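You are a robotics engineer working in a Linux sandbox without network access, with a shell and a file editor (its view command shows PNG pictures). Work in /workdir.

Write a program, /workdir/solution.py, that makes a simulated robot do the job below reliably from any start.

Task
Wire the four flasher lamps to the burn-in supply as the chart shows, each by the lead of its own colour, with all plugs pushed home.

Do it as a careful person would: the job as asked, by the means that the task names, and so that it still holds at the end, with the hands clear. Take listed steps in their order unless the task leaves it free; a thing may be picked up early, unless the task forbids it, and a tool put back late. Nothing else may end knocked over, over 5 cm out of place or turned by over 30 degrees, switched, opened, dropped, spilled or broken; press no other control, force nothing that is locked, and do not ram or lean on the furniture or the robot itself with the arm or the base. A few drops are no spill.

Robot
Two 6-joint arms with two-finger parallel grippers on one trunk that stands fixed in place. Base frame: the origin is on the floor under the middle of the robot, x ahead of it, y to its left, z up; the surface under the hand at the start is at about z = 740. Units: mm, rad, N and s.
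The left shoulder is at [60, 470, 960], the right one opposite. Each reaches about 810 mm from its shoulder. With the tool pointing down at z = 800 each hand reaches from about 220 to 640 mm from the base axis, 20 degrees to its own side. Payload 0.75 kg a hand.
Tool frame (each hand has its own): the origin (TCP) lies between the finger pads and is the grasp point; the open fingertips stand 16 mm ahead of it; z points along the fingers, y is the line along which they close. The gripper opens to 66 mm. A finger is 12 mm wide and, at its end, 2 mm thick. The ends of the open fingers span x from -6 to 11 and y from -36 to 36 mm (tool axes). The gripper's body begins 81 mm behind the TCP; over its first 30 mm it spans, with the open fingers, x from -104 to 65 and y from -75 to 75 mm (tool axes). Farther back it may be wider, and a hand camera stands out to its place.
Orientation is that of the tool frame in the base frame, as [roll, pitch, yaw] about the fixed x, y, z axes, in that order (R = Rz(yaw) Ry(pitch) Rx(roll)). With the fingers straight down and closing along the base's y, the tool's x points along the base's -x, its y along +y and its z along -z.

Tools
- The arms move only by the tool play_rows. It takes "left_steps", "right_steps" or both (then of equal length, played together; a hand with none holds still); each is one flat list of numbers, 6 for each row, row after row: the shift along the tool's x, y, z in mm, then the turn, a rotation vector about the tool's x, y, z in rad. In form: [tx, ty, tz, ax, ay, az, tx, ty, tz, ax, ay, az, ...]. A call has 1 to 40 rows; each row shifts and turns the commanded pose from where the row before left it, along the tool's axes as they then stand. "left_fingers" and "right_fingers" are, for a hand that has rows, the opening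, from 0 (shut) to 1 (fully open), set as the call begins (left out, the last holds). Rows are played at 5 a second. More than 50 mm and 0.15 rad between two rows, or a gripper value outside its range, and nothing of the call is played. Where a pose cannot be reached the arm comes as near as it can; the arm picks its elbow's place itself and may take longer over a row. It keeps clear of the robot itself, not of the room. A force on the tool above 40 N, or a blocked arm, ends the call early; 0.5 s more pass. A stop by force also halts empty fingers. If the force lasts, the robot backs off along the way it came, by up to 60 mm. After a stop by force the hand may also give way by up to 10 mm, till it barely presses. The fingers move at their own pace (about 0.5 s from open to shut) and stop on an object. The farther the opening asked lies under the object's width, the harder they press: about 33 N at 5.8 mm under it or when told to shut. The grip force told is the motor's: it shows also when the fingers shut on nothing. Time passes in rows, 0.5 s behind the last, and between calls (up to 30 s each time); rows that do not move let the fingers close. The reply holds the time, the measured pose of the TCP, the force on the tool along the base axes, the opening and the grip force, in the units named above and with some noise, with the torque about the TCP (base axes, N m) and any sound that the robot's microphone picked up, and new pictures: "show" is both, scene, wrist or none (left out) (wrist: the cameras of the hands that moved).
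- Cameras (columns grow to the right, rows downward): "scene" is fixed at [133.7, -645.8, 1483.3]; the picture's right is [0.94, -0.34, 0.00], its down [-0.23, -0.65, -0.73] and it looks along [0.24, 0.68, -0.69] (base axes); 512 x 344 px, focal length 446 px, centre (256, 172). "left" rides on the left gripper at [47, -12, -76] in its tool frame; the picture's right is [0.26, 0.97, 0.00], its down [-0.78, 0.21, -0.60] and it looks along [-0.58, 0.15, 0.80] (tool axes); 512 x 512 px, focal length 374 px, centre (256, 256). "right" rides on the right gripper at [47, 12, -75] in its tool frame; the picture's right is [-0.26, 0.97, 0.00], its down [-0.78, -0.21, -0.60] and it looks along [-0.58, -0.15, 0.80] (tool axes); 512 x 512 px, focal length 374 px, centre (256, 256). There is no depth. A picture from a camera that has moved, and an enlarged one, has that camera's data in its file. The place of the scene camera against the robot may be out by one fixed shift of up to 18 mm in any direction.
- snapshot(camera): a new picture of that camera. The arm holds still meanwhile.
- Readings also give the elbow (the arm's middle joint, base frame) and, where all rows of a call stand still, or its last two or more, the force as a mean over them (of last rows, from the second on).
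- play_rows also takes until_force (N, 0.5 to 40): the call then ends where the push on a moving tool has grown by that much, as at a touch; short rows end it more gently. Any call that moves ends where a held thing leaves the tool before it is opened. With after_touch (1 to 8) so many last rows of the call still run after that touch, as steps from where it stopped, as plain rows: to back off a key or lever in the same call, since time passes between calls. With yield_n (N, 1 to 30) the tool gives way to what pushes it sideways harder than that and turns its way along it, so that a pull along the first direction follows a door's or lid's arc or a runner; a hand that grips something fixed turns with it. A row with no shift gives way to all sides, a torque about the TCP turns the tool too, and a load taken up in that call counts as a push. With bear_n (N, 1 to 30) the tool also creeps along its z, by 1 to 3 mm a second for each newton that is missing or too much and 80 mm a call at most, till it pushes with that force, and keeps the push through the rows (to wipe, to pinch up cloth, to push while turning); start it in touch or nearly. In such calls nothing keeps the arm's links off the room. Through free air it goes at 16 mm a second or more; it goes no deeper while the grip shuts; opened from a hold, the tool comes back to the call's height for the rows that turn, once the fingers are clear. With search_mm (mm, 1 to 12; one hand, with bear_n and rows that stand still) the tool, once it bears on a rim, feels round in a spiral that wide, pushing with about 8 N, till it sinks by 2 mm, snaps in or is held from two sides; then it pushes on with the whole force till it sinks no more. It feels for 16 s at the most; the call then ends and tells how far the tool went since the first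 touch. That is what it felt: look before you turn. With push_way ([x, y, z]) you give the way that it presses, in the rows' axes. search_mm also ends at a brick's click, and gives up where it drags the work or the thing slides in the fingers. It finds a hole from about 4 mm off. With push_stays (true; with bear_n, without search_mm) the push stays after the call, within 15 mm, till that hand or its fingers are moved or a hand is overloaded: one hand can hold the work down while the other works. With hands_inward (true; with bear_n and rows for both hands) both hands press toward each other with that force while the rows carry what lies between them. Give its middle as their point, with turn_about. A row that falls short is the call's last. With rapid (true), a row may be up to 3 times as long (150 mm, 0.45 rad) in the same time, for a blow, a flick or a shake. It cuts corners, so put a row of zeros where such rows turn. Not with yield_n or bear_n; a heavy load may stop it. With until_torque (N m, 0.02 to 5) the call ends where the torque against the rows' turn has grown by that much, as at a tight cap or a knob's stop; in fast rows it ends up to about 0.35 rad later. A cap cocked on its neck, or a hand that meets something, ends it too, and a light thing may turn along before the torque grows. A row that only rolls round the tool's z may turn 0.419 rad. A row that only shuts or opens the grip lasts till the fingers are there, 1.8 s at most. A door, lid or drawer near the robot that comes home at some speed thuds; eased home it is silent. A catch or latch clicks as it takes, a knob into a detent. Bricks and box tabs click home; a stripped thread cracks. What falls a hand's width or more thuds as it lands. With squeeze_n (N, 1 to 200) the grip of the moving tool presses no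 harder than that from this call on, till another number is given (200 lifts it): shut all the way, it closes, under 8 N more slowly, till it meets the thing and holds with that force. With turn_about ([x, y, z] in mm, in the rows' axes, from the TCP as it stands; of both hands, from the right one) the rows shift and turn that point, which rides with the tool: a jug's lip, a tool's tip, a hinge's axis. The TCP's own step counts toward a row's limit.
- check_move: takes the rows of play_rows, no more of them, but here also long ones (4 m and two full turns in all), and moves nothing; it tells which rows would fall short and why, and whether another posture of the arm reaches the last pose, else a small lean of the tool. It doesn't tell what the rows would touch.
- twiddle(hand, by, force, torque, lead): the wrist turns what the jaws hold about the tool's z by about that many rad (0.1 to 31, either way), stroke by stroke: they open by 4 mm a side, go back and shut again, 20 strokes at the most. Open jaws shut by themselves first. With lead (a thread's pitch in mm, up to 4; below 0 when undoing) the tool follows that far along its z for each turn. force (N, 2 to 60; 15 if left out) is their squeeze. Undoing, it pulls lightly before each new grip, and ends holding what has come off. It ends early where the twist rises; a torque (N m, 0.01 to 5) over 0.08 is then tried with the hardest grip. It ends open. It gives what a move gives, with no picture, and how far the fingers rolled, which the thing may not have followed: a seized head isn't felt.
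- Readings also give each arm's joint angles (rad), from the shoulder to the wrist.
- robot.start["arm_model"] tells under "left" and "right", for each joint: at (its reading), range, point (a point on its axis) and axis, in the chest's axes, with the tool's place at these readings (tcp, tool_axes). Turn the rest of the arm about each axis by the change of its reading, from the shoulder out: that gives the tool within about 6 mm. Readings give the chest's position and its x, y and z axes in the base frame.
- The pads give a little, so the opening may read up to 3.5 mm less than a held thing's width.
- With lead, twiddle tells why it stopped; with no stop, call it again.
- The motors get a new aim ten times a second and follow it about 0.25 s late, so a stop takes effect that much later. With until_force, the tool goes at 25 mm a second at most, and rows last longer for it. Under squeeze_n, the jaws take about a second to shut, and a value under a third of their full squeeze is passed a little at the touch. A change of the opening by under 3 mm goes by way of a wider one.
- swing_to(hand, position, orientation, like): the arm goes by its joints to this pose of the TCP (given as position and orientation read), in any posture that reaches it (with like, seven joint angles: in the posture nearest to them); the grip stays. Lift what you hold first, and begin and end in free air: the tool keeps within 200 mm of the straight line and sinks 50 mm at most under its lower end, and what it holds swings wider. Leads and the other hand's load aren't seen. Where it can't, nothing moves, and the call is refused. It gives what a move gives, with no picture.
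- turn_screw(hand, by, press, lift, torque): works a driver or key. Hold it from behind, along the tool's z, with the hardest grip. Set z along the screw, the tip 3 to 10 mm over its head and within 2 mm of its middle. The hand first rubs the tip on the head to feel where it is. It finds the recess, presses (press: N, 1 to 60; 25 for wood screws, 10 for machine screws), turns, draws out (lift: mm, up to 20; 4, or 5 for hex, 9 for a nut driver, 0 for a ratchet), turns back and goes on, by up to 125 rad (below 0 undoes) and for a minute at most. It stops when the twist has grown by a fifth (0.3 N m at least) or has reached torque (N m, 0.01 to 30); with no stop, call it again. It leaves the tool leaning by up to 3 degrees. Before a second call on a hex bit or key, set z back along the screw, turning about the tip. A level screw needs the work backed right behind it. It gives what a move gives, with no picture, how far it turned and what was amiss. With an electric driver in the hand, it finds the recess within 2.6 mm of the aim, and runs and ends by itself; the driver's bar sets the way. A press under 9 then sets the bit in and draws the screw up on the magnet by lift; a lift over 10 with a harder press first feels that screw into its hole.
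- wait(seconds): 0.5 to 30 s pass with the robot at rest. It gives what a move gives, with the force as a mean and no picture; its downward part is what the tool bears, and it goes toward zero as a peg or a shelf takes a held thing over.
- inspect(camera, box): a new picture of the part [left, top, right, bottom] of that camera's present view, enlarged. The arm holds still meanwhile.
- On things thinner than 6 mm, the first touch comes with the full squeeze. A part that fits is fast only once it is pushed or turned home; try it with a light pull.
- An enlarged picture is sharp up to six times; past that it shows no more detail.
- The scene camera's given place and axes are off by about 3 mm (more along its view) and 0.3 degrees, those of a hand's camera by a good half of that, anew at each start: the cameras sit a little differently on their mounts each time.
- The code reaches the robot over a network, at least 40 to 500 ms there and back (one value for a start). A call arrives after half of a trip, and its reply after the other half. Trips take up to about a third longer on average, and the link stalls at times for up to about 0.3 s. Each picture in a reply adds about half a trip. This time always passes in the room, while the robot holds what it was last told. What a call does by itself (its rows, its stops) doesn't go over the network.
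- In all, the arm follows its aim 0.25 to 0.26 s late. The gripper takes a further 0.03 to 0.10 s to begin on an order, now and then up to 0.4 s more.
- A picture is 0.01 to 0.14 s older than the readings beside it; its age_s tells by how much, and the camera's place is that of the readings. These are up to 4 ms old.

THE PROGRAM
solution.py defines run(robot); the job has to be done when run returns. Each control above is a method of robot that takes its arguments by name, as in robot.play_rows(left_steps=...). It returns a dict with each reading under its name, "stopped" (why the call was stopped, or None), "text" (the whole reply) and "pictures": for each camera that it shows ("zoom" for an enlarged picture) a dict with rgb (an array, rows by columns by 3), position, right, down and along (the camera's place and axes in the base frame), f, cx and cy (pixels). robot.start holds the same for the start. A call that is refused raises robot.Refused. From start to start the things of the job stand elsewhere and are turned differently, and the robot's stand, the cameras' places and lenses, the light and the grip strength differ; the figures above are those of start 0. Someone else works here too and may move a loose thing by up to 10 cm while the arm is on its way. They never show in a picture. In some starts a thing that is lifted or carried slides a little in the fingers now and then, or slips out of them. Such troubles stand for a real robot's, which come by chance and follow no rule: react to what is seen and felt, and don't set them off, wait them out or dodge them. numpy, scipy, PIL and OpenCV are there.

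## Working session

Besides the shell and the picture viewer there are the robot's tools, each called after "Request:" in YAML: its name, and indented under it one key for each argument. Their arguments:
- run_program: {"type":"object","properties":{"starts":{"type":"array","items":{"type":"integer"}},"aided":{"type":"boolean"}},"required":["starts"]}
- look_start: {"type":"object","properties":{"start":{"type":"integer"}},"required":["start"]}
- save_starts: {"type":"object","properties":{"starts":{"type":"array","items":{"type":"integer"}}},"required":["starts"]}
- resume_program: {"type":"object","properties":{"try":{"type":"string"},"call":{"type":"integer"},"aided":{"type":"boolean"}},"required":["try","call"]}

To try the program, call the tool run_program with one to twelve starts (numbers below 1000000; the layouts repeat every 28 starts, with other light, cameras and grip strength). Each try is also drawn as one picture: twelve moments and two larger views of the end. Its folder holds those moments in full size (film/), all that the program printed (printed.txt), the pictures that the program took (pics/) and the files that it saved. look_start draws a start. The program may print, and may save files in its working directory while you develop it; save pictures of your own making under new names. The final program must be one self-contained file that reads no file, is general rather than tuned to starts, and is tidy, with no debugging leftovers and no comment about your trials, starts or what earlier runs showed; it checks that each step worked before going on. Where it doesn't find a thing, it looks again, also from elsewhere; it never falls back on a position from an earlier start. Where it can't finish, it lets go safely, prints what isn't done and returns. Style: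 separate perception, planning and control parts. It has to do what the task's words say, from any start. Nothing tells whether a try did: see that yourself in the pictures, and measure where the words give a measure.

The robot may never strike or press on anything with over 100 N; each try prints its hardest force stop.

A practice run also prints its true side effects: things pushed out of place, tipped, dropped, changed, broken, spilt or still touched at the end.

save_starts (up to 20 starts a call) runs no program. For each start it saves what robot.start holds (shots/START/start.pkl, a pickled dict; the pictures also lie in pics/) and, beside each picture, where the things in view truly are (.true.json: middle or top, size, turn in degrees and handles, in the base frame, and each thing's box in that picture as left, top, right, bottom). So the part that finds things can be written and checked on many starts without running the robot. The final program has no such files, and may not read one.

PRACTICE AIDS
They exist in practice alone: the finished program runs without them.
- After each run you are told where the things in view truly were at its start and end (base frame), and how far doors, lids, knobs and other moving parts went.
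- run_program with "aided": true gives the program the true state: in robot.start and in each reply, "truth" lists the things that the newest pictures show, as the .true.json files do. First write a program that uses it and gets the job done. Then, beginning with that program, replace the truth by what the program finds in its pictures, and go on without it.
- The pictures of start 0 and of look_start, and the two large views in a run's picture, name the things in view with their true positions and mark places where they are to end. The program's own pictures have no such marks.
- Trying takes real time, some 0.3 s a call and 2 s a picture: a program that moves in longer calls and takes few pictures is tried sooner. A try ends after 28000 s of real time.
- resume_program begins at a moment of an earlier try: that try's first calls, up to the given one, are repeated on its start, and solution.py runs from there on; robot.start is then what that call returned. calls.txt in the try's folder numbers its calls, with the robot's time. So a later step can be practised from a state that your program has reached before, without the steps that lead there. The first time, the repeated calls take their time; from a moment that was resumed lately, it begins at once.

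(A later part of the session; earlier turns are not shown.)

```bash
cd /workdir; cat src/a_base.py src/b_calib.py
```

```text
"""Wire four flasher lamps to the burn-in supply as the chart shows.

Perception  calibrates both arms from their hand cameras, reads the chart, and finds sockets and plugs.
Planning    picks the next plug, the hand and the way to hold it.
Control     moves the soft arms under feedback, grasps, plugs in and checks every step.

Units are mm, rad, N and s; places are in the robot's base frame.
"""
import itertools
from collections import Counter
from dataclasses import dataclass

import cv2
import numpy as np
from scipy import ndimage, sparse
from scipy.spatial.transform import Rotation

SIDES = ("left", "right")
COLOURS = ("red", "yellow", "green", "blue")
UP = np.array([0.0, 0.0, 1.0])
TABLE_GUESS = 740.0    # the table's height in the base frame as the task gives it; the survey measures it


# ======================================================================================
# Geometry and kinematics
# ======================================================================================

def unit(v):
    v = np.asarray(v, float)
    return v / np.linalg.norm(v, axis=-1, keepdims=True)


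def wrap(angle):
    return (angle + np.pi) % (2 * np.pi) - np.pi


def rot_x(a):
    c, s = np.cos(a), np.sin(a)
    return np.array([[1, 0, 0], [0, c, -s], [0, s, c]])


def rot_y(a):
    c, s = np.cos(a), np.sin(a)
    return np.array([[c, 0, s], [0, 1, 0], [-s, 0, c]])


def rot_z(a):
    c, s = np.cos(a), np.sin(a)
    return np.array([[c, -s, 0], [s, c, 0], [0, 0, 1]])


def exp_rot(v):
    return Rotation.from_rotvec(v).as_matrix()


def log_rot(m):
    return Rotation.from_matrix(m).as_rotvec()


def heading(yaw):
    return np.array([np.cos(yaw), np.sin(yaw), 0.0])


class Pose:
    """A rigid frame: origin p and axes (the columns of R)."""

    def __init__(self, p=(0, 0, 0), R=None):
        self.p = np.array(p, float)
        self.R = np.eye(3) if R is None else np.array(R, float)

    def __mul__(self, other):
        return Pose(self.p + self.R @ other.p, self.R @ other.R)

    def inv(self):
        return Pose(-self.R.T @ self.p, self.R.T)

    def to_world(self, points):
        return np.asarray(points, float) @ self.R.T + self.p

    def to_local(self, points):
        return (np.asarray(points, float) - self.p) @ self.R

    def shifted(self, by):
        return Pose(self.p + by, self.R)

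    def nudged(self, twist):
        """This frame shifted along and turned about its own axes."""
        return self * Pose(twist[:3], exp_rot(twist[3:6]))

    @property
    def yaw(self):
        return float(np.arctan2(self.R[1, 0], self.R[0, 0]))


def tool_axes(yaw, tilt, roll=0.0):
    """Fingers down and tilted forward toward the heading yaw, then rolled about that heading."""
    return rot_z(yaw) @ rot_x(roll) @ rot_y(-tilt) @ np.diag([-1.0, 1.0, -1.0])


class Kinematics:
    """One arm: base turn, shoulder, elbow and a spherical wrist, sized from the robot's own arm model."""

    JOINTS = [0, 1, 3, 4, 5, 6]

    def __init__(self, model, chest):
        points, axes = np.array(model["point"])[self.JOINTS], np.array(model["axis"])[self.JOINTS]
        self.limits = np.array(model["range"])[self.JOINTS]
        self.sense = np.sign(axes[0, 2])
        self.shoulder = points[1] + np.round(chest)
        forearm = points[4] - points[2]
        self.upper = np.linalg.norm(points[2] - points[1])
        self.fore = np.linalg.norm(forearm)
        self.hand = np.linalg.norm(np.array(model["tcp"]) - points[4])
        self.crank = model["at"][3] - np.arccos(unit(points[2] - points[1]) @ unit(forearm))

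    def chain(self, q):
        """The tool pose, with a point on each joint's axis and that axis."""
        s = self.sense
        turn = rot_z(s * q[0])
        fore = turn @ rot_y(q[1] + q[2])
        bend = fore @ rot_z(s * q[3]) @ rot_y(q[4])
        elbow = self.shoulder + self.upper * (turn @ rot_y(q[1] + self.crank))[:, 2]
        wrist = elbow + self.fore * fore[:, 2]
        points = np.array([self.shoulder, self.shoulder, elbow, wrist, wrist, wrist])
        axes = np.array([s * UP, turn[:, 1], turn[:, 1], s * fore[:, 2], bend[:, 1], s * bend[:, 2]])
        return Pose(wrist + self.hand * bend[:, 2], bend @ rot_z(s * q[5])), points, axes

    def forward(self, q):
        return self.chain(q)[0]

    def jacobian(self, q, point=None):
        tool, points, axes = self.chain(q)
        return np.vstack([np.cross(axes, (tool.p if point is None else point) - points).T, axes.T])

    def inverse(self, pose):
        """Joint angles with the elbow up and the wrist bent forward; None if the pose is too far."""
        w = pose.p - self.hand * pose.R[:, 2] - self.shoulder
        cosine = (w @ w - self.upper ** 2 - self.fore ** 2) / (2 * self.upper * self.fore)
        if abs(cosine) >= 1:
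            return None
        bend, azimuth = np.arccos(cosine), np.arctan2(w[1], w[0])
        lean = np.arctan2(np.hypot(w[0], w[1]), w[2]) - np.arctan2(
            self.fore * np.sin(bend), self.upper + self.fore * cosine)
        m = (rot_z(azimuth) @ rot_y(lean + bend)).T @ pose.R
        s = self.sense
        return np.array([s * azimuth, lean - self.crank, bend + self.crank, s * np.arctan2(m[1, 2], m[0, 2]),
                         np.arccos(np.clip(m[2, 2], -1, 1)), s * np.arctan2(m[2, 1], -m[2, 0])])

    def margin(self, q):
        """How far a posture stays from joint ends, a stretched elbow and a straight wrist; below 0 is unfit."""
        if q is None:
            return -1.0
        low = np.maximum(self.limits[:, 0] + 0.08, [-np.inf, -0.9, self.crank + 0.4, -1.5, 0.3, -np.inf])
        high = np.minimum(self.limits[:, 1] - 0.08, [np.inf, np.inf, 2.65, 1.5, 2.0, np.inf])
        return float(min((q - low).min(), (high - q).min()))


def box_points(xs, ys, zs, pitch=14.0):
    """A lattice that fills a box, given by the ends of its sides."""
    lines = [np.linspace(low, high, int((high - low) / pitch) + 2) for low, high in (xs, ys, zs)]
    return np.array(list(itertools.product(*lines)))


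FINGER_OUTLINE = np.array([    # z in the tool frame; the finger's back and front there; its inner and outer side
    [16.5, 6, -6, 0, 2], [8, 8, -9, 0, 6], [0, 10, -12, 0, 9], [-12, 13, -17, 1, 15], [-25, 16, -22, 2, 22],
    [-38, 21, -27, 3, 26], [-50, 24, -31, 3, 28], [-72, 16, -26, 4, 28]])
PALM_POINTS = np.vstack([box_points((-28, 16), (-75, 75), (-98, -74)), box_points((-108, -30), (-28, 28), (-135, -97)),
                         box_points((30, 64), (-24, 24), (-92, -70))])


def finger_points(opening, sign):
    """Points along the edges of one finger, in the tool frame."""
    return np.array([(x, sign * (opening / 2 + y), z) for z, back, front, inner, outer in FINGER_OUTLINE
                     for x in (back, (back + front) / 2, front) for y in (inner, outer)])


def hand_points(opening):
    return np.vstack([finger_points(opening, 1), finger_points(opening, -1), PALM_POINTS])


# ======================================================================================
# Perception: pictures and calibration
# ======================================================================================

def sample(image, pixels):
    return ndimage.map_coordinates(image, [pixels[..., 1], pixels[..., 0]], order=1, mode="nearest")


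def pose_of(picture):
    axes = np.array([picture["right"], picture["down"], picture["along"]]).T
    return Pose(picture["position"], Rotation.from_matrix(axes).as_matrix())


class View:
    """A picture of a hand camera, with the joint readings it was taken at and that camera's white balance."""

    def __init__(self, picture, side, q, gains):
        self.rgb, self.side, self.q, self.gains = picture["rgb"], side, q, gains
        self.f = float(picture["f"])
        self.centre = np.array([picture["cx"], picture["cy"]], float) - 0.5
        self.pose = pose_of(picture)
        self.layers = {}
        self.clear = np.ones(self.rgb.shape[:2], np.uint8)

    @property
    def grey(self):
        return self.rgb.mean(2, dtype=np.float32) / 255

    @property
    def hsv(self):
        if "hsv" not in self.layers:
            balanced = (self.rgb * (self.gains / 255)).astype(np.float32)
            self.layers["hsv"] = cv2.cvtColor(cv2.GaussianBlur(balanced, (0, 0), 0.6), cv2.COLOR_RGB2HSV)
        return self.layers["hsv"]

    def colour(self, name):
        if name not in self.layers:
            self.layers[name] = colour_share(self.hsv, name)
        return self.layers[name]

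    def drape(self, points, *images):
        """Where a grid of points shows clear of the fingers, and what these images hold there."""
        u, v = np.moveaxis(self.project(points).astype(np.float32), -1, 0)
        shown = (cv2.remap(self.clear, u, v, cv2.INTER_NEAREST) > 0) & (self.depth(points) > 20)
        return shown, *(cv2.remap(image, u, v, cv2.INTER_LINEAR, borderMode=cv2.BORDER_REPLICATE) for image in images)

    def sharpness(self, points, normal):
        """Pixels per square mm on a surface through these points."""
        offset = self.pose.p - points
        return self.f ** 2 * np.maximum(offset @ normal, 0) / np.maximum(self.depth(points), 20) ** 3

    def project(self, points):
        local = self.pose.to_local(points)
        return self.centre + self.f * local[..., :2] / np.maximum(local[..., 2:], 1e-3)

    def depth(self, points):
        return self.pose.to_local(points)[..., 2]

    def frames(self, points):
        pixels = self.project(points)
        return (self.depth(points) > 20) & np.all((pixels >= 2) & (pixels <= len(self.rgb) - 3), axis=-1)

    def sees(self, points):
        return self.frames(points) & (sample(self.clear, self.project(points)) > 0)

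    def hide(self, points):
        """Marks the outline of these points as not showing what lies behind them."""
        points = points[self.depth(points) > 8]
        if len(points):
            cv2.fillConvexPoly(self.clear, cv2.convexHull(np.int32(np.clip(self.project(points), -3e4, 3e4))), 0)

    def rays(self, pixels):
        flat = (np.asarray(pixels, float) - self.centre) / self.f
        return unit(np.concatenate([flat, np.ones_like(flat[..., :1])], -1) @ self.pose.R.T)


def intersect_rays(origins, rays):
    """The point nearest to all rays, and how well their spread fixes it."""
    across = np.eye(3) - rays[:, :, None] * rays[:, None, :]
    normal = across.sum(0)
    point = np.linalg.solve(normal + 1e-9 * np.eye(3), np.einsum("nij,nj->i", across, origins))
    return point, np.linalg.eigvalsh(normal)[0] / len(rays)


class ArmModel:
    """Maps motor readings to true poses: an offset for each joint and a small error of the hand's mount.

    The poses are in the frame in which the robot's base has the pose self.base.
    """

    def __init__(self, kinematics, mount):
        self.kin, self.mount = kinematics, mount
        self.errors = np.zeros(12)
        self.base = Pose()

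    def camera(self, q):
        return (self.base * self.kin.forward(q + self.errors[:6]) * self.mount).nudged(self.errors[6:])

    def tool(self, q):
        return self.camera(q) * self.mount.inv()

    def joints_for(self, tool):
        """The readings at which the tool truly has this pose; None if it is out of reach."""
        q = self.kin.inverse(self.base.inv() * tool * self.mount * self.mount.nudged(self.errors[6:]).inv())
        return None if q is None else q - self.errors[:6]

    def margin(self, tool):
        return self.kin.margin(self.joints_for(tool))

    def torques(self, q, point, force):
        """The joint torques, in N m, with which a point of the hand pushes with this force."""
        return self.kin.jacobian(q + self.errors[:6], self.base.to_local(point))[:3].T @ (force @ self.base.R) / 1000


def feature_tracks(views):
    """Points of the room seen in three or more views, each as {view index: pixel}."""
    sift = cv2.SIFT_create(900, contrastThreshold=0.02)
    features = []
    for view in views:
        grey = cv2.normalize(cv2.cvtColor(view.rgb, cv2.COLOR_RGB2GRAY), None, 0, 255, cv2.NORM_MINMAX)
        keys, words = sift.detectAndCompute(grey, view.clear)
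        words = np.zeros((0, 128), np.float32) if words is None else words
        features.append((np.array([k.pt for k in keys]).reshape(-1, 2) - 0.25,
                         np.sqrt(words / (words.sum(1, keepdims=True) + 1e-6))))
    links = []
    for i, j in itertools.combinations(range(len(views)), 2):
        (pixels_i, words_i), (pixels_j, words_j) = features[i], features[j]
        if min(len(words_i), len(words_j)) < 20:
            continue
        distance = np.sqrt(np.maximum(2 - 2 * words_i @ words_j.T, 0))
        best, two = distance.argmin(1), np.partition(distance, 1, axis=1)
        a = np.flatnonzero((two[:, 0] < 0.75 * two[:, 1]) & (distance.argmin(0)[best] == np.arange(len(best))))
        b = best[a]
        if len(a) < 18:
            continue
        _, fits = cv2.findEssentialMat((pixels_i[a] - views[i].centre) / views[i].f,
                                       (pixels_j[b] - views[j].centre) / views[j].f,
                                       np.eye(3), cv2.USAC_MAGSAC, 0.999, 0.8 / views[i].f)
        if fits is not None and fits.sum() >= 14:
            links += [(distance[m, n], (i, m), (j, n)) for m, n in zip(a[fits.ravel() > 0], b[fits.ravel() > 0])]
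    track_of = {}
    for _, a, b in sorted(links):
        first, second = track_of.setdefault(a, dict([a])), track_of.setdefault(b, dict([b]))
        if first is not second and not first.keys() & second.keys():
            first.update(second)
            track_of.update((member, first) for member in second.items())
    tracks = {id(track): track for track in track_of.values() if len(track) >= 3}
    return [{i: features[i][0][m] for i, m in track.items()} for track in tracks.values()]


def calibrate(models, views, tracks):
    """Bundle adjustment of both arm models.

    Sets each model's errors and each view's pose. Returns the points of the room,
    and for each view the number of points that fit it.
    """
    points, rows = [], []
    for track in tracks:
        origins = np.array([views[i].pose.p for i in track])
        rays = np.array([views[i].rays(pixel) for i, pixel in track.items()])
        point, spread = intersect_rays(origins, rays)
        if spread > 0.004 and np.all(np.sum(unit(point - origins) * rays, 1) > np.cos(0.16)):
            rows += [(i, len(points), *((pixel - views[i].centre) / views[i].f)) for i, pixel in track.items()]
            points.append(point)
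    if len(points) < 30:
        return np.zeros((0, 3)), np.zeros(len(views))
    points, rows = np.array(points), np.array(rows)
    cam, pt, seen = rows[:, 0].astype(int), rows[:, 1].astype(int), rows[:, 2:]
    arm = np.array([SIDES.index(view.side) for view in views])
    f = views[0].f

    # Unknowns: 12 errors per arm, and a small play of each view.
    prior = np.concatenate([np.tile([0.02, 0.01, 0.02, 0.08, 0.05, 0.08, 4, 4, 4, 0.004, 0.004, 0.004], 2),
                            np.tile([0.3, 0.3, 0.3, 0.001, 0.001, 0.001], len(views))]) / 0.4
    size = len(prior)
    x = np.concatenate([models[side].errors for side in SIDES] + [np.zeros(size - 24)])
    columns = np.hstack([12 * arm[cam, None] + np.arange(12), 24 + 6 * cam[:, None] + np.arange(6),
                         size + 3 * pt[:, None] + np.arange(3)])
    for step in range(28):
        for k, side in enumerate(SIDES):
            models[side].errors = x[12 * k:12 * k + 12].copy()
        by_joint = []
        for i, view in enumerate(views):
            model = models[view.side]
            view.pose = model.camera(view.q).nudged(x[24 + 6 * i:30 + 6 * i])
            jac = model.kin.jacobian(view.q + model.errors[:6], view.pose.p)
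            by_joint.append(np.vstack([view.pose.R.T @ jac[:3], view.pose.R.T @ jac[3:]]))
        axes = np.array([view.pose.R for view in views])[cam]
        local = np.einsum("nji,nj->ni", axes, points[pt] - np.array([view.pose.p for view in views])[cam])
        local[:, 2] = np.maximum(local[:, 2], 20)
        flat = local[:, :2] / local[:, 2:]
        error = f * (flat - seen)
        miss = np.linalg.norm(error, axis=1)
        weight = 1 / np.sqrt(1 + (miss / max(0.5, 25 * 0.75 ** step)) ** 2)
        by_local = np.concatenate([np.broadcast_to(np.eye(2), (len(cam), 2, 2)), -flat[:, :, None]], 2)
        by_local = by_local * (f / local[:, 2])[:, None, None]
        by_view = np.concatenate([-by_local, np.cross(by_local, local[:, None, :])], 2)
        blocks = np.concatenate([by_view @ np.array(by_joint)[cam], by_view, by_view,
                                 by_local @ axes.transpose(0, 2, 1)], 2) * weight[:, None, None]
        jac = sparse.csr_matrix((blocks.ravel(), (np.repeat(np.arange(2 * len(cam)), 21),
                                                  np.repeat(columns, 2, 0).ravel())))
        normal, slope = (jac.T @ jac).tocsr(), -jac.T @ (error * weight[:, None]).ravel()
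        own = (normal[size:, size:] + 1e-4 * sparse.eye(points.size)).tobsr((3, 3))
        own_inverse = sparse.bsr_matrix((np.linalg.inv(own.data), own.indices, own.indptr), own.shape).tocsr()
        coupling = normal[:size, size:]
        reduced = (normal[:size, :size] - coupling @ own_inverse @ coupling.T).toarray() + np.diag(prior ** -2)
        change = np.linalg.solve(reduced, slope[:size] - x / prior ** 2 - coupling @ (own_inverse @ slope[size:]))
        points += (own_inverse @ (slope[size:] - coupling.T @ change)).reshape(-1, 3)
        x += change
    fits = miss < 1.0
    return points[np.bincount(pt, fits) >= 3], np.bincount(cam, fits, len(views))
```

```bash
cd /workdir; cat src/c_colour.py src/d_plug.py src/e_fixture.py
```

```text
HUES = {"red": (0, 20), "yellow": (48, 20), "green": (135, 38), "blue": (222, 22)}    # middle and half-width, degrees


def white_gains(pictures):
    """Channel gains that make the brightest unclipped surface, the chart's paper, white."""
    pixels = np.concatenate([rgb[::4, ::4].reshape(-1, 3) for rgb in pictures]).astype(float)
    pixels = pixels[pixels.max(1) < 250]
    paper = np.median(pixels[pixels.min(1) >= np.percentile(pixels.min(1), 94)], 0)
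    return (paper.mean() / paper).astype(np.float32)


def colour_share(hsv, colour):
    """From 0 to 1, how surely each pixel shows a lead's colour."""
    middle, half = HUES[colour]
    off = np.abs((hsv[..., 0] - middle + 180) % 360 - 180)
    strength = hsv[..., 1] * hsv[..., 2] / (hsv[..., 2] + 0.05)
    return np.clip((half + 6 - off) / 12, 0, 1) * np.clip((strength - 0.22) / 0.36, 0, 1)


# ======================================================================================
# Perception: plugs
# ======================================================================================
# A plug's frame lies in the middle of the body's front face, with x along the pin and z through a flat side.

PLUG_HALF, PLUG_BODY, PLUG_TAPER, PLUG_BOOT, PIN = 6.0, 21.6, 25.8, 37.0, 9.4
PIN_TIP = np.array([PIN, 0.0, 0.0])
CABLE_RADIUS = 2.2
GRIP_BACK = 16.0    # how far behind its front face the body is gripped


def section(x, half, radius):
    """Points round a square with rounded corners, across the plug's axis at x."""
    return [(x, a * (half - radius + radius * np.cos(t)), b * (half - radius + radius * np.sin(t)))
            for a in (-1, 1) for b in (-1, 1) for t in np.linspace(0, np.pi / 2, 5)]


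BODY_POINTS = np.array(section(0, 5.4, 2.45) + section(-0.8, PLUG_HALF, 2.65) + section(-PLUG_BODY, PLUG_HALF, 2.65)
                       + section(-PLUG_TAPER, 4.8, 3.1))
BOOT_POINTS = np.array(section(-PLUG_TAPER, 3.75, 3.75) + section(-PLUG_BOOT, 2.5, 2.5))
PIN_POINTS = np.array(section(0, 2.75, 2.75) + section(PIN - 2.4, 2.75, 2.75) + section(PIN, 1.6, 1.6))


def hull_of(view, pose, points):
    """The corners of a convex part's outline: their indices and pixels."""
    pixels = view.project(pose.to_world(points))
    order = cv2.convexHull(pixels.astype(np.float32), returnPoints=False).ravel()
    return order, pixels[order]


def outline_of(view, pose, points, spacing=0.7):
    """Samples along a convex part's outline: where they are on the part, and the outward normals in the picture."""
    order, corners = hull_of(view, pose, points)
    edges = np.roll(corners, -1, 0) - corners
    lengths = np.linalg.norm(edges, axis=1) + 1e-9
    ends = np.cumsum(lengths)
    places = np.arange(0, ends[-1], spacing * view.f / max(view.depth(pose.p), 20))
    edge = np.searchsorted(ends, places)
    share = (1 - (ends[edge] - places) / lengths[edge])[:, None]
    samples = points[order[edge]] * (1 - share) + points[np.roll(order, -1)[edge]] * share
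    normals = edges[edge, ::-1] * [1, -1] / lengths[edge, None]
    inward = np.sum(normals * (corners[edge] - corners.mean(0)), 1) < 0
    return samples, np.where(inward[:, None], -normals, normals)


def plug_outline(view, pose):
    """Outline samples of the coloured body and boot, without those that lie on another part."""
    parts = (BODY_POINTS, BOOT_POINTS, PIN_POINTS)
    hulls = [hull_of(view, pose, part)[1].astype(np.float32) for part in parts]
    per_mm = view.f / max(view.depth(pose.p), 20)
    from_front = pose.to_local(view.pose.p)[0] > 0
    found = []
    for k, covers in ((0, (1, 2) if from_front else (1,)), (1, (0,))):
        samples, normals = outline_of(view, pose, parts[k])
        pixels = view.project(pose.to_world(samples))
        keep = [all(cv2.pointPolygonTest(hulls[c], tuple(pixel), True) < -0.4 * per_mm for c in covers)
                for pixel in pixels.tolist()]
        keep = np.array(keep) & (samples[:, 0] > 1.5 - PLUG_BOOT) & view.frames(pose.to_world(samples))
        found.append(np.hstack([samples, normals])[keep])
    found = np.vstack(found)
    return found[:, :3], found[:, 3:]


def find_edges(image, pixels, normals, reach, width):
    """Along each normal, the offset and the height of the best step from high inside to low outside."""
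    pitch = width / 3
    count = int(np.ceil(reach / pitch))
    offsets = np.arange(-count - 4, count + 5) * pitch
    profiles = sample(image, pixels[:, None] + normals[:, None] * offsets[:, None])
    steps = ndimage.correlate1d(profiles, np.array([1, 1, 1, 0, -1, -1, -1]) / 3, axis=1)[:, 3:-3]
    offsets = offsets[3:-3]
    best = np.argmax((steps * (1 - 0.4 * (offsets / offsets[-1]) ** 2))[:, 1:-1], 1) + 1
    a, b, c = (steps[np.arange(len(best)), best + k] for k in (-1, 0, 1))
    shift = np.clip(0.5 * (c - a) / np.maximum(2 * b - a - c, 1e-6), -1, 1)
    return offsets[best] + shift * pitch, b


def fit_plug(views, colour, guess, spread, shown=None):
    """Fits a plug's outline in some pictures.

    It may lie about spread (mm and rad, along and about its own axes) from the guess. shown picks the outline's
    samples that count; without it, all do that are clear of the fingers.
    Returns the pose and the share of the outline that meets an edge.
    """
    x, spread, share = np.zeros(6), np.array(spread, float), 0.0
    for reach in (6, 4, 3, 2, 1.5, 1, 0.7):
        pose, edges = guess.nudged(x), []
        for view in views:
            if view.depth(pose.p) < 50:
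                continue
            samples, normals = plug_outline(view, pose)
            keep = shown(samples) if shown else view.sees(pose.to_world(samples))
            samples, normals = samples[keep], normals[keep]
            if len(samples) < 30:
                continue
            per_mm = view.f / view.depth(pose.p)
            pixels = view.project(pose.to_world(samples))
            offset, height = find_edges(view.colour(colour), pixels, normals, reach * per_mm + 1,
                                        max(1.5, 0.3 * reach * per_mm))
            edges.append((view, samples, normals, pixels + offset[:, None] * normals,
                          np.clip(height / 0.4 - 0.3, 0, 1), per_mm))
        if not edges:
            return guess, 0.0

        def misses(values):
            at = guess.nudged(values)
            return np.concatenate([np.sum((view.project(at.to_world(samples)) - targets) * normals, 1) / per_mm
                                   for view, samples, normals, targets, _, per_mm in edges])

        trust = np.concatenate([edge[4] for edge in edges])
        grain = np.concatenate([np.full(len(edge[4]), 0.1 + 0.35 / edge[5]) for edge in edges])
        for _ in range(3):
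            miss = misses(x)
            jac = np.array([(misses(x + d) - miss) for d in np.diag(spread) * 0.01]).T / 0.01
            weight = trust / (grain ** 2 + (0.15 * reach) ** 2 + miss ** 2) / 8
            x += spread * np.linalg.solve(jac.T @ (jac * weight[:, None]) + np.eye(6),
                                          -jac.T @ (weight * miss) - x / spread)
        share = float(np.mean(trust * (np.abs(misses(x)) < 0.25 + 2 * grain)))
    return guess.nudged(x), share


def fit_lying_plug(views, colour, guess):
    return fit_plug(views, colour, guess, (5, 5, 2, 0.2, 0.08, 0.2))


def fit_held_plug(view, colour, guess):
    """The plug between the fingers, which may have slid or tipped. The finger near the camera hides one side."""
    far_side = 1 if view.side == "left" else -1
    best = (guess, 0.0)
    for slid, sunk, tipped in itertools.product((0, -7, 7), (0, -5, 5), (0, -0.3, 0.3)):
        start = guess * Pose([slid - GRIP_BACK, 0, sunk], rot_y(tipped)) * Pose([GRIP_BACK, 0, 0])
        fit = fit_plug([view], colour, start, (4, 2, 4, 0.02, 0.12, 0.025),
                       lambda samples: (far_side * samples[:, 1] > -3) | (samples[:, 0] < -23))
        best = max(best, fit, key=lambda result: result[1])
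        if best[1] > 0.65:
            break
    return best


# ======================================================================================
# Perception: supply, lamps and chart
# ======================================================================================

SOCKET_HEIGHT, SOCKET_PITCH, SOCKET_RADIUS = 35.0, 44.0, 3.5
STRIPE_SIZE, STRIPE_DROP = (11, 54), 26.5    # a lamp's coloured stripe, and how far it lies under the socket


@dataclass(eq=False)
class Socket:
    kind: str
    colour: str
    point: np.ndarray
    filled: bool = False
    roll: float = 0.0

    def __str__(self):
        return f"the {self.colour} lead's socket on the {self.kind}"


def upright_grid(frame, ys, zs):
    """Points of a frame's yz plane, with z down the rows and y along them."""
    y, z = np.meshgrid(ys, zs)
    return frame.to_world(np.stack([np.zeros_like(y), y, z], -1))


def mosaic(views, grid, normal, layers):
    """Blends layers(view) of all views on a flat grid, the sharpest views counting most."""
    sums, total = 0.0, 1e-12
    for view in views:
        shown, *images = view.drape(grid, *layers(view))
        weight = shown * view.sharpness(grid, normal) ** 2
        sums, total = sums + np.array(images) * weight, total + weight
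    return np.float32(sums / total), total > 1e-6


def front_planes(points):
    """Upright planes that face the robot and hold many points of the room, the fullest first."""
    height = points[:, 2] - TABLE_GUESS
    flat = points[(height > 5) & (height < 90) & (np.abs(points[:, 0] - 500) < 160), :2]
    while len(flat) >= 8:
        best = np.zeros(len(flat), bool)
        for slope in np.arange(-0.3, 0.301, 0.004):
            x = flat[:, 0] - slope * flat[:, 1]
            near = np.abs(x[:, None] - x) < 1.5
            best = max(best, near[near.sum(1).argmax()], key=np.sum)
        if best.sum() < 8:
            return
        for reach in (1.5, 1.0, 0.7):
            line = np.polyfit(flat[best, 1], flat[best, 0], 1)
            miss = np.abs(np.polyval(line, flat[:, 1]) - flat[:, 0])
            best = miss <= max(reach, np.sort(miss)[7])
        yield Pose([line[1], 0, 0], rot_z(-np.arctan(line[0])))
        flat = flat[miss > 3]


def socket_likeness(grey, kind, pitch):
    """How much each pixel looks like the middle of a dark hole of the supply, or of a lamp's light ring."""
    half = int(5.4 / pitch)
    beyond = np.hypot(*np.mgrid[-half:half + 1, -half:half + 1]) * pitch - SOCKET_RADIUS
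    pattern = np.tanh(beyond / 0.5) if kind == "supply" else np.exp(-(beyond / 0.6) ** 2)
    grain = np.random.default_rng(0).normal(0, 0.003, grey.shape)
    padded = np.pad(np.float32(grey + grain), half, "edge")
    if kind == "lamp":
        padded -= cv2.GaussianBlur(padded, (0, 0), 1.5 / pitch)
        pattern -= cv2.GaussianBlur(pattern, (0, 0), 1.5 / pitch)
    return cv2.matchTemplate(padded, np.float32(pattern), cv2.TM_CCOEFF_NORMED)


def peak(image, grid, allowed=True):
    """The grid point of the highest allowed pixel, and its value."""
    at = np.unravel_index(np.argmax(np.where(allowed, image, -np.inf)), image.shape)
    return grid[at], float(image[at])


def find_front(views, points):
    """The supply's sockets from left to right and each lamp's socket by colour, as far as they are seen."""
    pitch = 0.5
    for plane in front_planes(points):
        grid = upright_grid(plane, np.arange(520, -520, -pitch), TABLE_GUESS + np.arange(62, -12, -pitch))
        (grey, *colours), _ = mosaic(views, grid, -plane.R[:, 0],
                                     lambda view: [view.grey] + [view.colour(c) for c in COLOURS])
        holes = socket_likeness(grey, "supply", pitch)
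        places = (1.5 - np.arange(4)) * SOCKET_PITCH
        near = ndimage.maximum_filter(holes, 9)
        middle, score = peak(np.min([np.roll(near, int(y / pitch), 1) for y in places], 0), grid)
        if score < 0.7:
            continue
        supply = [peak(holes, grid, np.linalg.norm(grid - middle - y * plane.R[:, 1], axis=-1) < 6)[0] for y in places]
        rings, lamps = socket_likeness(grey, "lamp", pitch), {}
        for colour, layer in zip(COLOURS, colours):
            stripe = ndimage.uniform_filter(layer, [int(side / pitch) for side in STRIPE_SIZE])
            stripe = np.roll(stripe, -int(STRIPE_DROP / pitch), 0)
            allowed = (stripe > 0.4) & (np.abs(grid[..., 2] - middle[2]) < 9) & (rings > 0.4)
            if allowed.any():
                lamps[colour] = peak(rings + stripe, grid, allowed)[0]
        return supply, lamps
    return [], {}


def bench_frame(supply, lamps):
    """The frame on the table under the middle of the supply's front: x into the supply, y along the sockets."""
    points = np.array(supply + list(lamps.values()))
    along = np.linalg.svd(points - points.mean(0))[2][0]
    along *= np.sign(along[1])
    into = unit(np.cross(along, UP))
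    up = np.cross(into, along)
    return Pose(np.mean(supply, 0) - SOCKET_HEIGHT * up, np.array([into, along, up]).T)


def read_chart(views, bench):
    """The colours of the chart's rows from the top, which is from socket 1 on; None if the views don't agree."""
    grid = upright_grid(bench * Pose([200, 0, 0]), np.arange(330, -330, -1.0), np.arange(300, -30, -1.0))
    votes = Counter()
    for view in views:
        shown, hsv, *colours = view.drape(grid, view.hsv, *[view.colour(c) for c in COLOURS])
        paper = shown & (hsv[..., 1] < 0.16) & (hsv[..., 2] > 0.6 * np.percentile(view.hsv[..., 2], 97))
        between = np.roll(paper, 7, 0) & np.roll(paper, -7, 0)
        lines = [ndimage.binary_opening(ndimage.binary_dilation(between & (layer > 0.3), np.ones((3, 1))),
                                        np.ones((1, 11))) for layer in colours]
        for column in np.flatnonzero(np.all([line.any(0) for line in lines], 0)):
            rows = np.array([np.median(np.flatnonzero(line[:, column])) for line in lines])
            gaps = np.diff(np.sort(rows))
            if gaps.min() > max(20, 0.6 * gaps.max()):
                votes[tuple(COLOURS[k] for k in np.argsort(rows))] += 1
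    for order, count in votes.most_common(1):
        if count >= 25 and count > 0.8 * sum(votes.values()):
            return order
    return None


def find_socket(view, socket, near, hidden_by):
    """The socket's middle in a close view, within a few mm of near, past a plug in the hand; None if not seen."""
    pitch = 0.15
    steps = np.arange(11, -11, -pitch)
    grid = upright_grid(Pose(near), steps, steps)
    free = np.ones(view.clear.shape, np.uint8)
    for part in (BODY_POINTS, PIN_POINTS):
        cv2.fillConvexPoly(free, np.int32(hull_of(view, hidden_by, part)[1]), 0)
    shown, grey, free = view.drape(grid, view.grey, free)
    if np.mean(shown & (free > 0)) < 0.1:
        return None
    grey = np.where(free > 0, grey, np.median(grey[shown & (free > 0)]))
    point, score = peak(socket_likeness(grey, socket.kind, pitch), grid, np.linalg.norm(grid - near, axis=-1) < 5.5)
    return point if score > {"supply": 0.5, "lamp": 0.35}[socket.kind] else None
```

```bash
cd /workdir; cat src/f_table.py src/k_plan.py
```

```text
# ======================================================================================
# Perception: the leads on the table
# ======================================================================================

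@dataclass(eq=False)
class Plug:
    colour: str
    pose: Pose
    share: float


def patch(xs, ys):
    """Points that fill a level rectangle."""
    return box_points(xs, ys, (0, 0), 3.0)[::2]


def both_sides(xs, ys):
    return np.vstack([patch(xs, ys), patch(xs, ys) * [1, -1, 1]])


def seated_plug(views, socket):
    """The plug in a socket as these views show it: its pose, and the share of its outline that fits."""
    return fit_plug(views, socket.colour, Pose(socket.point, rot_x(socket.roll)), (4, 1.5, 1.5, 0.2, 0.05, 0.05))


class Table:
    """A plan of the table in the bench frame, a pixel to the mm, with a layer for each lead's colour."""

    CORNER, SIZE = np.array([-380, -520]), (392, 1040)

    def __init__(self, views, sockets):
        self.views = views
        for view, socket in itertools.product(views, sockets):
            if socket.filled:
                view.hide(socket.point + box_points((-PLUG_BOOT, 0), (-9, 9), (-9, 9)))
        x, y = np.indices(self.SIZE) + self.CORNER[:, None, None]
        self.grid = np.stack([x, y, np.full(self.SIZE, PLUG_HALF)], -1)
        layers, self.seen = mosaic(views, self.grid, UP, lambda view: [view.colour(c) for c in COLOURS])
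        self.layers = dict(zip(COLOURS, layers))
        self.room = ndimage.distance_transform_edt(self.seen & (ndimage.uniform_filter(layers.max(0), 3) < 0.25))

    def at(self, image, points):
        cells = np.clip(np.rint(points[..., :2] - self.CORNER).astype(int), 0, np.array(self.SIZE) - 1)
        return image[cells[..., 0], cells[..., 1]]

    def plug_guesses(self, colour):
        """Poses where a block of this colour has a thin tail, and bare table ahead and at its sides."""
        layer = ndimage.uniform_filter(self.layers[colour], 3)
        middles = self.grid[::2, ::2][ndimage.uniform_filter(layer, 7)[::2, ::2] > 0.55]
        body, tail = patch((-10, 10), (-4, 4)), patch((-32, -14), (-1, 1))
        bare = patch((17, 22), (-4, 4)), both_sides((-10, 10), (11, 14)), both_sides((-30, -22), (6, 9))
        yaws, scores = np.linspace(-np.pi, np.pi, 36, endpoint=False), []
        for yaw in yaws:
            body_share, tail_share, *spilt = (self.at(layer, middles[:, None] + part @ rot_z(yaw).T).mean(1)
                                              for part in (body, tail, *bare))
            scores.append(0.7 * body_share + 0.3 * tail_share - np.max(spilt, 0))
        scores = np.array(scores)
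        for _ in range(5):
            if scores.size == 0 or scores.max() < 0.4:
                return
            turn, place = np.unravel_index(scores.argmax(), scores.shape)
            yield Pose(middles[place] + 12 * heading(yaws[turn]), rot_z(yaws[turn]))
            alike = np.cos(yaws - yaws[turn]) > -0.5
            scores[np.ix_(alike, np.linalg.norm(middles - middles[place], axis=1) < 16)] = 0

    def plugs(self, colour, count):
        """Up to so many loose plugs of a colour, the surest first."""
        fits = [Plug(colour, *fit_lying_plug(self.views, colour, guess)) for guess in self.plug_guesses(colour)]
        found, spine = [], patch((-PLUG_TAPER, 0), (0, 0))
        for plug in sorted(fits, key=lambda fit: -fit.share):
            apart = [np.linalg.norm(other.pose.to_world(spine)[:, None] - plug.pose.to_world(spine), axis=2).min()
                     for other in found]
            if plug.share > 0.45 and min(apart, default=np.inf) > 8:
                found.append(plug)
        return found[:count]

    def cable_behind(self, plug):
        """Poses along a plug's cable, 10 mm apart and facing the plug, as far as it can be followed."""
        layer = ndimage.uniform_filter(self.layers[plug.colour], 3)
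        point, yaw = plug.pose.to_world([-PLUG_BOOT, 0, 0]) * [1, 1, 0], plug.pose.yaw
        for _ in range(10):
            yaws = yaw + np.linspace(-0.7, 0.7, 15)
            probes = point - np.array([heading(y) for y in yaws])[:, None] * np.arange(4, 18, 2)[:, None]
            shares = self.at(layer, probes).mean(1) - 0.15 * np.abs(yaws - yaw)
            if shares.max() < 0.2:
                return
            yaw = yaws[shares.argmax()]
            point = point - 10 * heading(yaw)
            yield Pose(point + CABLE_RADIUS * UP, rot_z(yaw))

    def crossing(self, colour, place):
        """From 0 to 1, how much of other leads lies where the fingers would shut on this place."""
        points = place.to_world(patch((-10, 10), (-13, 13)))
        return min(1.0, 6 * sum(float(self.at(self.layers[c], points).mean()) for c in COLOURS if c != colour))


# ======================================================================================
# Planning
# ======================================================================================

GRIP_DEPTH = 12.5    # how far ahead of the TCP a plug's axis lies between the fingers
CARRY_HEIGHT = 62.0
HAND_LIFT = 115.0    # raised by this, an empty hand passes over supply and lamps
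LEAD_SPAN = 290.0    # how far a plug may be taken from its lead's other plug


def mirrored(side, x, y, z, yaw, tilt):
    """A pose of the left hand, or its mirror image for the right one."""
    sign = 1 if side == "left" else -1
    return Pose([x, sign * y, z], tool_axes(sign * yaw, tilt))


def viewpoints(model, side, target, distances, count, taken):
    """Tool poses in the base frame that look at a target, from postures unlike each other and those taken."""
    sign, options, taken = (1 if side == "left" else -1), [], list(taken)
    for yaw, tilt, roll, distance in itertools.product(np.linspace(-1.1, 1.1, 9), (-0.1, 0.15, 0.4, 0.65),
                                                       np.linspace(-0.5, 0.5, 5), distances):
        axes = tool_axes(yaw, tilt, roll)
        pose = Pose(target - axes @ model.mount.to_world([0, 0, distance]), axes)
        x, y, z = pose.to_world(hand_points(66)).T
        if (np.all(z > TABLE_GUESS + np.where(x > 420, 150, 90)) and pose.p[0] > 220 and sign * pose.p[1] > -30
                and model.margin(pose) > 0.12):
            options.append((model.joints_for(pose), pose))
    for _ in range(min(count, len(options))):
        q, pose = max(options, key=lambda option: min(
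            np.linalg.norm((option[0] - other) * [2, 1.5, 1.5, 1, 1.5, 0.6]) for other in taken))
        taken.append(q)
        yield pose


@dataclass
class Hold:
    """A way to take a lead: by the plug's body, or by its cable."""
    side: str
    tool: Pose
    on_body: bool
    name: tuple
    cost: float


@dataclass
class Move:
    """Take a plug by this hold and bring it to this pose: into a socket, or onto the table."""
    plug: Plug
    hold: Hold
    goal: Pose
    socket: Socket
    cost: float


def tool_on(place, tilt, lean, depth):
    """The tool pose with the fingers on both sides of a place's x axis."""
    axes = tool_axes(place.yaw, tilt, lean)
    return Pose(place.p - depth * axes[:, 2], axes)


class Planner:
    """Chooses the next move in the bench frame, from what the arms can reach and what lies in the way."""

    def __init__(self, models, sockets):
        self.models, self.sockets = models, sockets
        self.failures = Counter()

    def obstacles(self, but=None):
        """Boxes, as their low and high corners, round the supply, the lamps and the plugs that are in."""
        boxes = [((0, -96, 0), (160, 96, 85))]
        for socket in self.sockets:
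            x, y, z = socket.point
            if socket.kind == "lamp":
                boxes += [((x, y - 30, 0), (x + 60, y + 30, 59)), ((x + 6, y - 24, 59), (x + 54, y + 24, 108))]
            if socket.filled and socket is not but:
                boxes.append(((x - PLUG_BOOT, y - 7, z - 7), (x, y + 7, z + 7)))
        return np.array(boxes, float)

    def clearance(self, tool, opening, but=None):
        points, boxes = tool.to_world(hand_points(opening))[:, None], self.obstacles(but)
        return np.linalg.norm(np.maximum(np.maximum(boxes[:, 0] - points, points - boxes[:, 1]), 0), axis=2).min()

    def strain(self, side, tools):
        """The cost of these poses for an arm: small well within its reach, endless beyond it."""
        margin = min(self.models[side].margin(tool) for tool in tools)
        return np.inf if margin < 0.01 else max(0.0, 0.2 - margin) * 4

    def table_cost(self, side, tool, opening):
        """The cost of coming down to the table in this pose."""
        cost = self.strain(side, [tool, tool.shifted(HAND_LIFT * UP)])
        if cost < np.inf:
            clearance = min(self.clearance(tool.shifted(height * UP), opening) for height in (0, 15, 30, 50, 75))
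            cost += np.inf if clearance < 2 else max(0.0, 8 - clearance) * 0.2
        return cost

    def body_holds(self, plug, table, tilts, sides=SIDES):
        place = plug.pose * Pose([-GRIP_BACK, 0, 0])
        for side, tilt, lean in itertools.product(sides, tilts, (0, -0.22, 0.22)):
            tool, name = tool_on(place, tilt, lean, GRIP_DEPTH), (plug.colour, "body", side)
            cost = (self.table_cost(side, tool, 24) + abs(tilt - 0.35) + 4 * abs(lean)
                    + 8 * table.crossing(plug.colour, place) + 2 * self.failures[name])
            if cost < np.inf:
                yield Hold(side, tool, True, name, cost)

    def cable_holds(self, plug, table):
        places = [plug.pose * Pose([-32, 0, 0])] + list(table.cable_behind(plug))[1::2]
        for k, place in enumerate(places):
            for side, tilt, lean in itertools.product(SIDES, (0, 0.3, -0.3), (0, -0.25, 0.25, -0.5, 0.5)):
                tool, name = tool_on(place, tilt, lean, 14 if k else 13), (plug.colour, k, side)
                cost = (self.table_cost(side, tool, 16) + 2 + 0.4 * k + 2 * abs(tilt) + 2 * abs(lean)
                        + 8 * table.crossing(plug.colour, place) + 2 * self.failures[name])
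                if cost < np.inf:
                    yield Hold(side, tool, False, name, cost)

    def way_in(self, side, held, socket):
        """The best roll for a plug held like this to go into a socket, with its cost."""
        best = (0.0, np.inf)
        for roll in np.linspace(-0.6, 0.6, 13):
            tools = [Pose(socket.point + offset, rot_x(roll)) * held.inv()
                     for offset in ((3, 0, 0), (-25, 0, 0), (-80, 0, CARRY_HEIGHT - SOCKET_HEIGHT))]
            cost = self.strain(side, tools) + 3 * roll ** 2
            if cost < best[1]:
                clearance = self.clearance(tools[0].shifted([-3, 0, 0]), 18, socket)
                cost += np.inf if clearance < 2 else max(0.0, 5 - clearance) * 0.2
                best = min(best, (roll, cost), key=lambda option: option[1])
        return best

    def turn_cost(self, side, first, second):
        """Grows with the hand's turn between two poses, which would curl the lead if it went the long way round."""
        start, end = (self.models[side].joints_for(tool) for tool in (first, second))
        yaws = np.unwrap([self.models[side].tool(start + (end - start) * k / 4).yaw for k in range(5)])
        return 0.2 * abs(yaws[-1] - yaws[0]) + 4 * (abs(yaws[-1] - yaws[0]) > np.pi)

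    def direct(self, plug, socket, table, sides=SIDES):
        """The best move that puts a plug into a socket with one hand; None if there is none."""
        best = None
        for hold in sorted(self.body_holds(plug, table, (0.35, 0.5, 0.65), sides), key=lambda hold: hold.cost):
            if best and best.cost < hold.cost:
                break
            held = held_by(hold.tool, plug.pose)
            roll, cost = self.way_in(hold.side, held, socket)
            if cost < np.inf:
                goal = Pose(socket.point, rot_x(roll))
                cost += hold.cost + self.turn_cost(hold.side, hold.tool, goal * held.inv())
                if not best or cost < best.cost:
                    best = Move(plug, hold, goal, socket, cost)
        return best

    def spots(self, plug, socket, table, anchor):
        """Free places on the table for a plug on its way to a socket, with their costs, the cheapest first."""
        x, y, yaw = (axis.ravel() for axis in np.meshgrid(np.arange(-200, -69, 13.0), np.arange(-300, 301, 15.0),
                                                          np.linspace(-1.75, 1.75, 11)))
        points, along = np.stack([x, y, np.full_like(x, PLUG_HALF)], 1), np.stack([np.cos(yaw), np.sin(yaw), 0 * x], 1)
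        room = np.min([table.at(table.room, points + s * along) for s in (6, -8, -22, -36)], 0)
        cost = (0.5 * (np.abs(wrap(yaw - plug.pose.yaw)) + np.abs(yaw) - abs(plug.pose.yaw)) + 0.2 * np.abs(yaw)
                + 0.002 * (np.linalg.norm(points - plug.pose.p, axis=1) + np.linalg.norm(points - socket.point, axis=1)
                           - np.linalg.norm(plug.pose.p - socket.point))
                + 0.1 * np.maximum(0, 28 - room))
        fit = (room > 14) & (np.linalg.norm(points - 40 * along - anchor, axis=1) < LEAD_SPAN)
        return [(Pose(points[k], rot_z(yaw[k])), cost[k]) for k in np.flatnonzero(fit)[np.argsort(cost[fit])]]

    def by_way_of_table(self, plug, socket, table, anchor, bound):
        """The best move, if cheaper than bound, that lays a plug where a hand can take it on to its socket."""
        holds = sorted([*self.body_holds(plug, table, (0.35, 0.6, 0.1, -0.2)), *self.cable_holds(plug, table)],
                       key=lambda hold: hold.cost)
        holds = list({hold.name: hold for hold in reversed(holds)}.values())[::-1][:6]
        lying = Pose([0, 0, PLUG_HALF])
        usual = tool_on(lying * Pose([-GRIP_BACK, 0, 0]), 0.35, 0, GRIP_DEPTH).inv() * lying
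        last_leg = {side: self.way_in(side, usual, socket)[1] for side in SIDES}
        best = None
        for spot, spot_cost in self.spots(plug, socket, table, anchor) if holds else []:
            if REGRIP_COST + spot_cost + min(hold.cost for hold in holds) + min(last_leg.values()) >= bound:
                break
            onward = min(last_leg[side] + self.strain(side, [(spot * usual.inv()).shifted(HAND_LIFT * UP)])
                         for side in SIDES)
            for hold in holds:
                cost = REGRIP_COST + spot_cost + onward + hold.cost
                if cost < bound:
                    tool = spot * level(plug.pose).inv() * hold.tool
                    cost += self.table_cost(hold.side, tool, 24)
                    if cost < bound and (cost := cost + self.turn_cost(hold.side, hold.tool, tool)) < bound:
                        best, bound = Move(plug, hold, spot, None, cost), cost
        return best

    def best_move(self, plug, socket, table, anchor):
        direct = self.direct(plug, socket, table)
        if direct and direct.cost < REGRIP_COST:
            return direct
        return self.by_way_of_table(plug, socket, table, anchor, direct.cost if direct else np.inf) or direct

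    def next_move(self, plugs, table):
        """The cheapest move that brings the job on; a lead that has been begun comes first."""
        moves = []
        for colour in COLOURS:
            loose = [plug for plug in plugs if plug.colour == colour]
            sockets = [socket for socket in self.sockets if socket.colour == colour]
            for plug, socket in itertools.product(loose, [socket for socket in sockets if not socket.filled]):
                other = next(other for other in sockets if other is not socket)
                mate = next((mate for mate in loose if mate is not plug), None)
                anchor = other.point - [PLUG_BOOT, 0, 0] if other.filled else (mate or plug).pose.p
                move = self.best_move(plug, socket, table, anchor)
                if move and not other.filled:
                    move.cost += 5 + 3 * (socket.kind == "lamp") + 2 * crosses_itself(plug, mate, socket, other)
                moves += [move] if move else []
        return min(moves, key=lambda move: move.cost, default=None)


REGRIP_COST = 1.6


def level(pose):
    return Pose(pose.p, rot_z(pose.yaw))


def held_by(tool, plug):
    """A plug's pose in the frame of the tool that shuts on it: the fingers centre it and turn its sides to theirs."""
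    seen = tool.inv() * plug
    along = unit(seen.R[:, 0] * [1, 0, 1])
    return Pose(seen.p * [1, 0, 1], np.array([along, [0, 1, 0], np.cross(along, [0, 1, 0])]).T)


def crosses_itself(plug, mate, socket, other):
    """Whether a lead would end in a curl with this plug in this socket and its mate in the other."""
    if mate is None:
        return False
    on_left = np.cross(plug.pose.R[:, 0] + mate.pose.R[:, 0], plug.pose.p - mate.pose.p)[2] > 0
    return on_left != (socket.point[1] > other.point[1])
```

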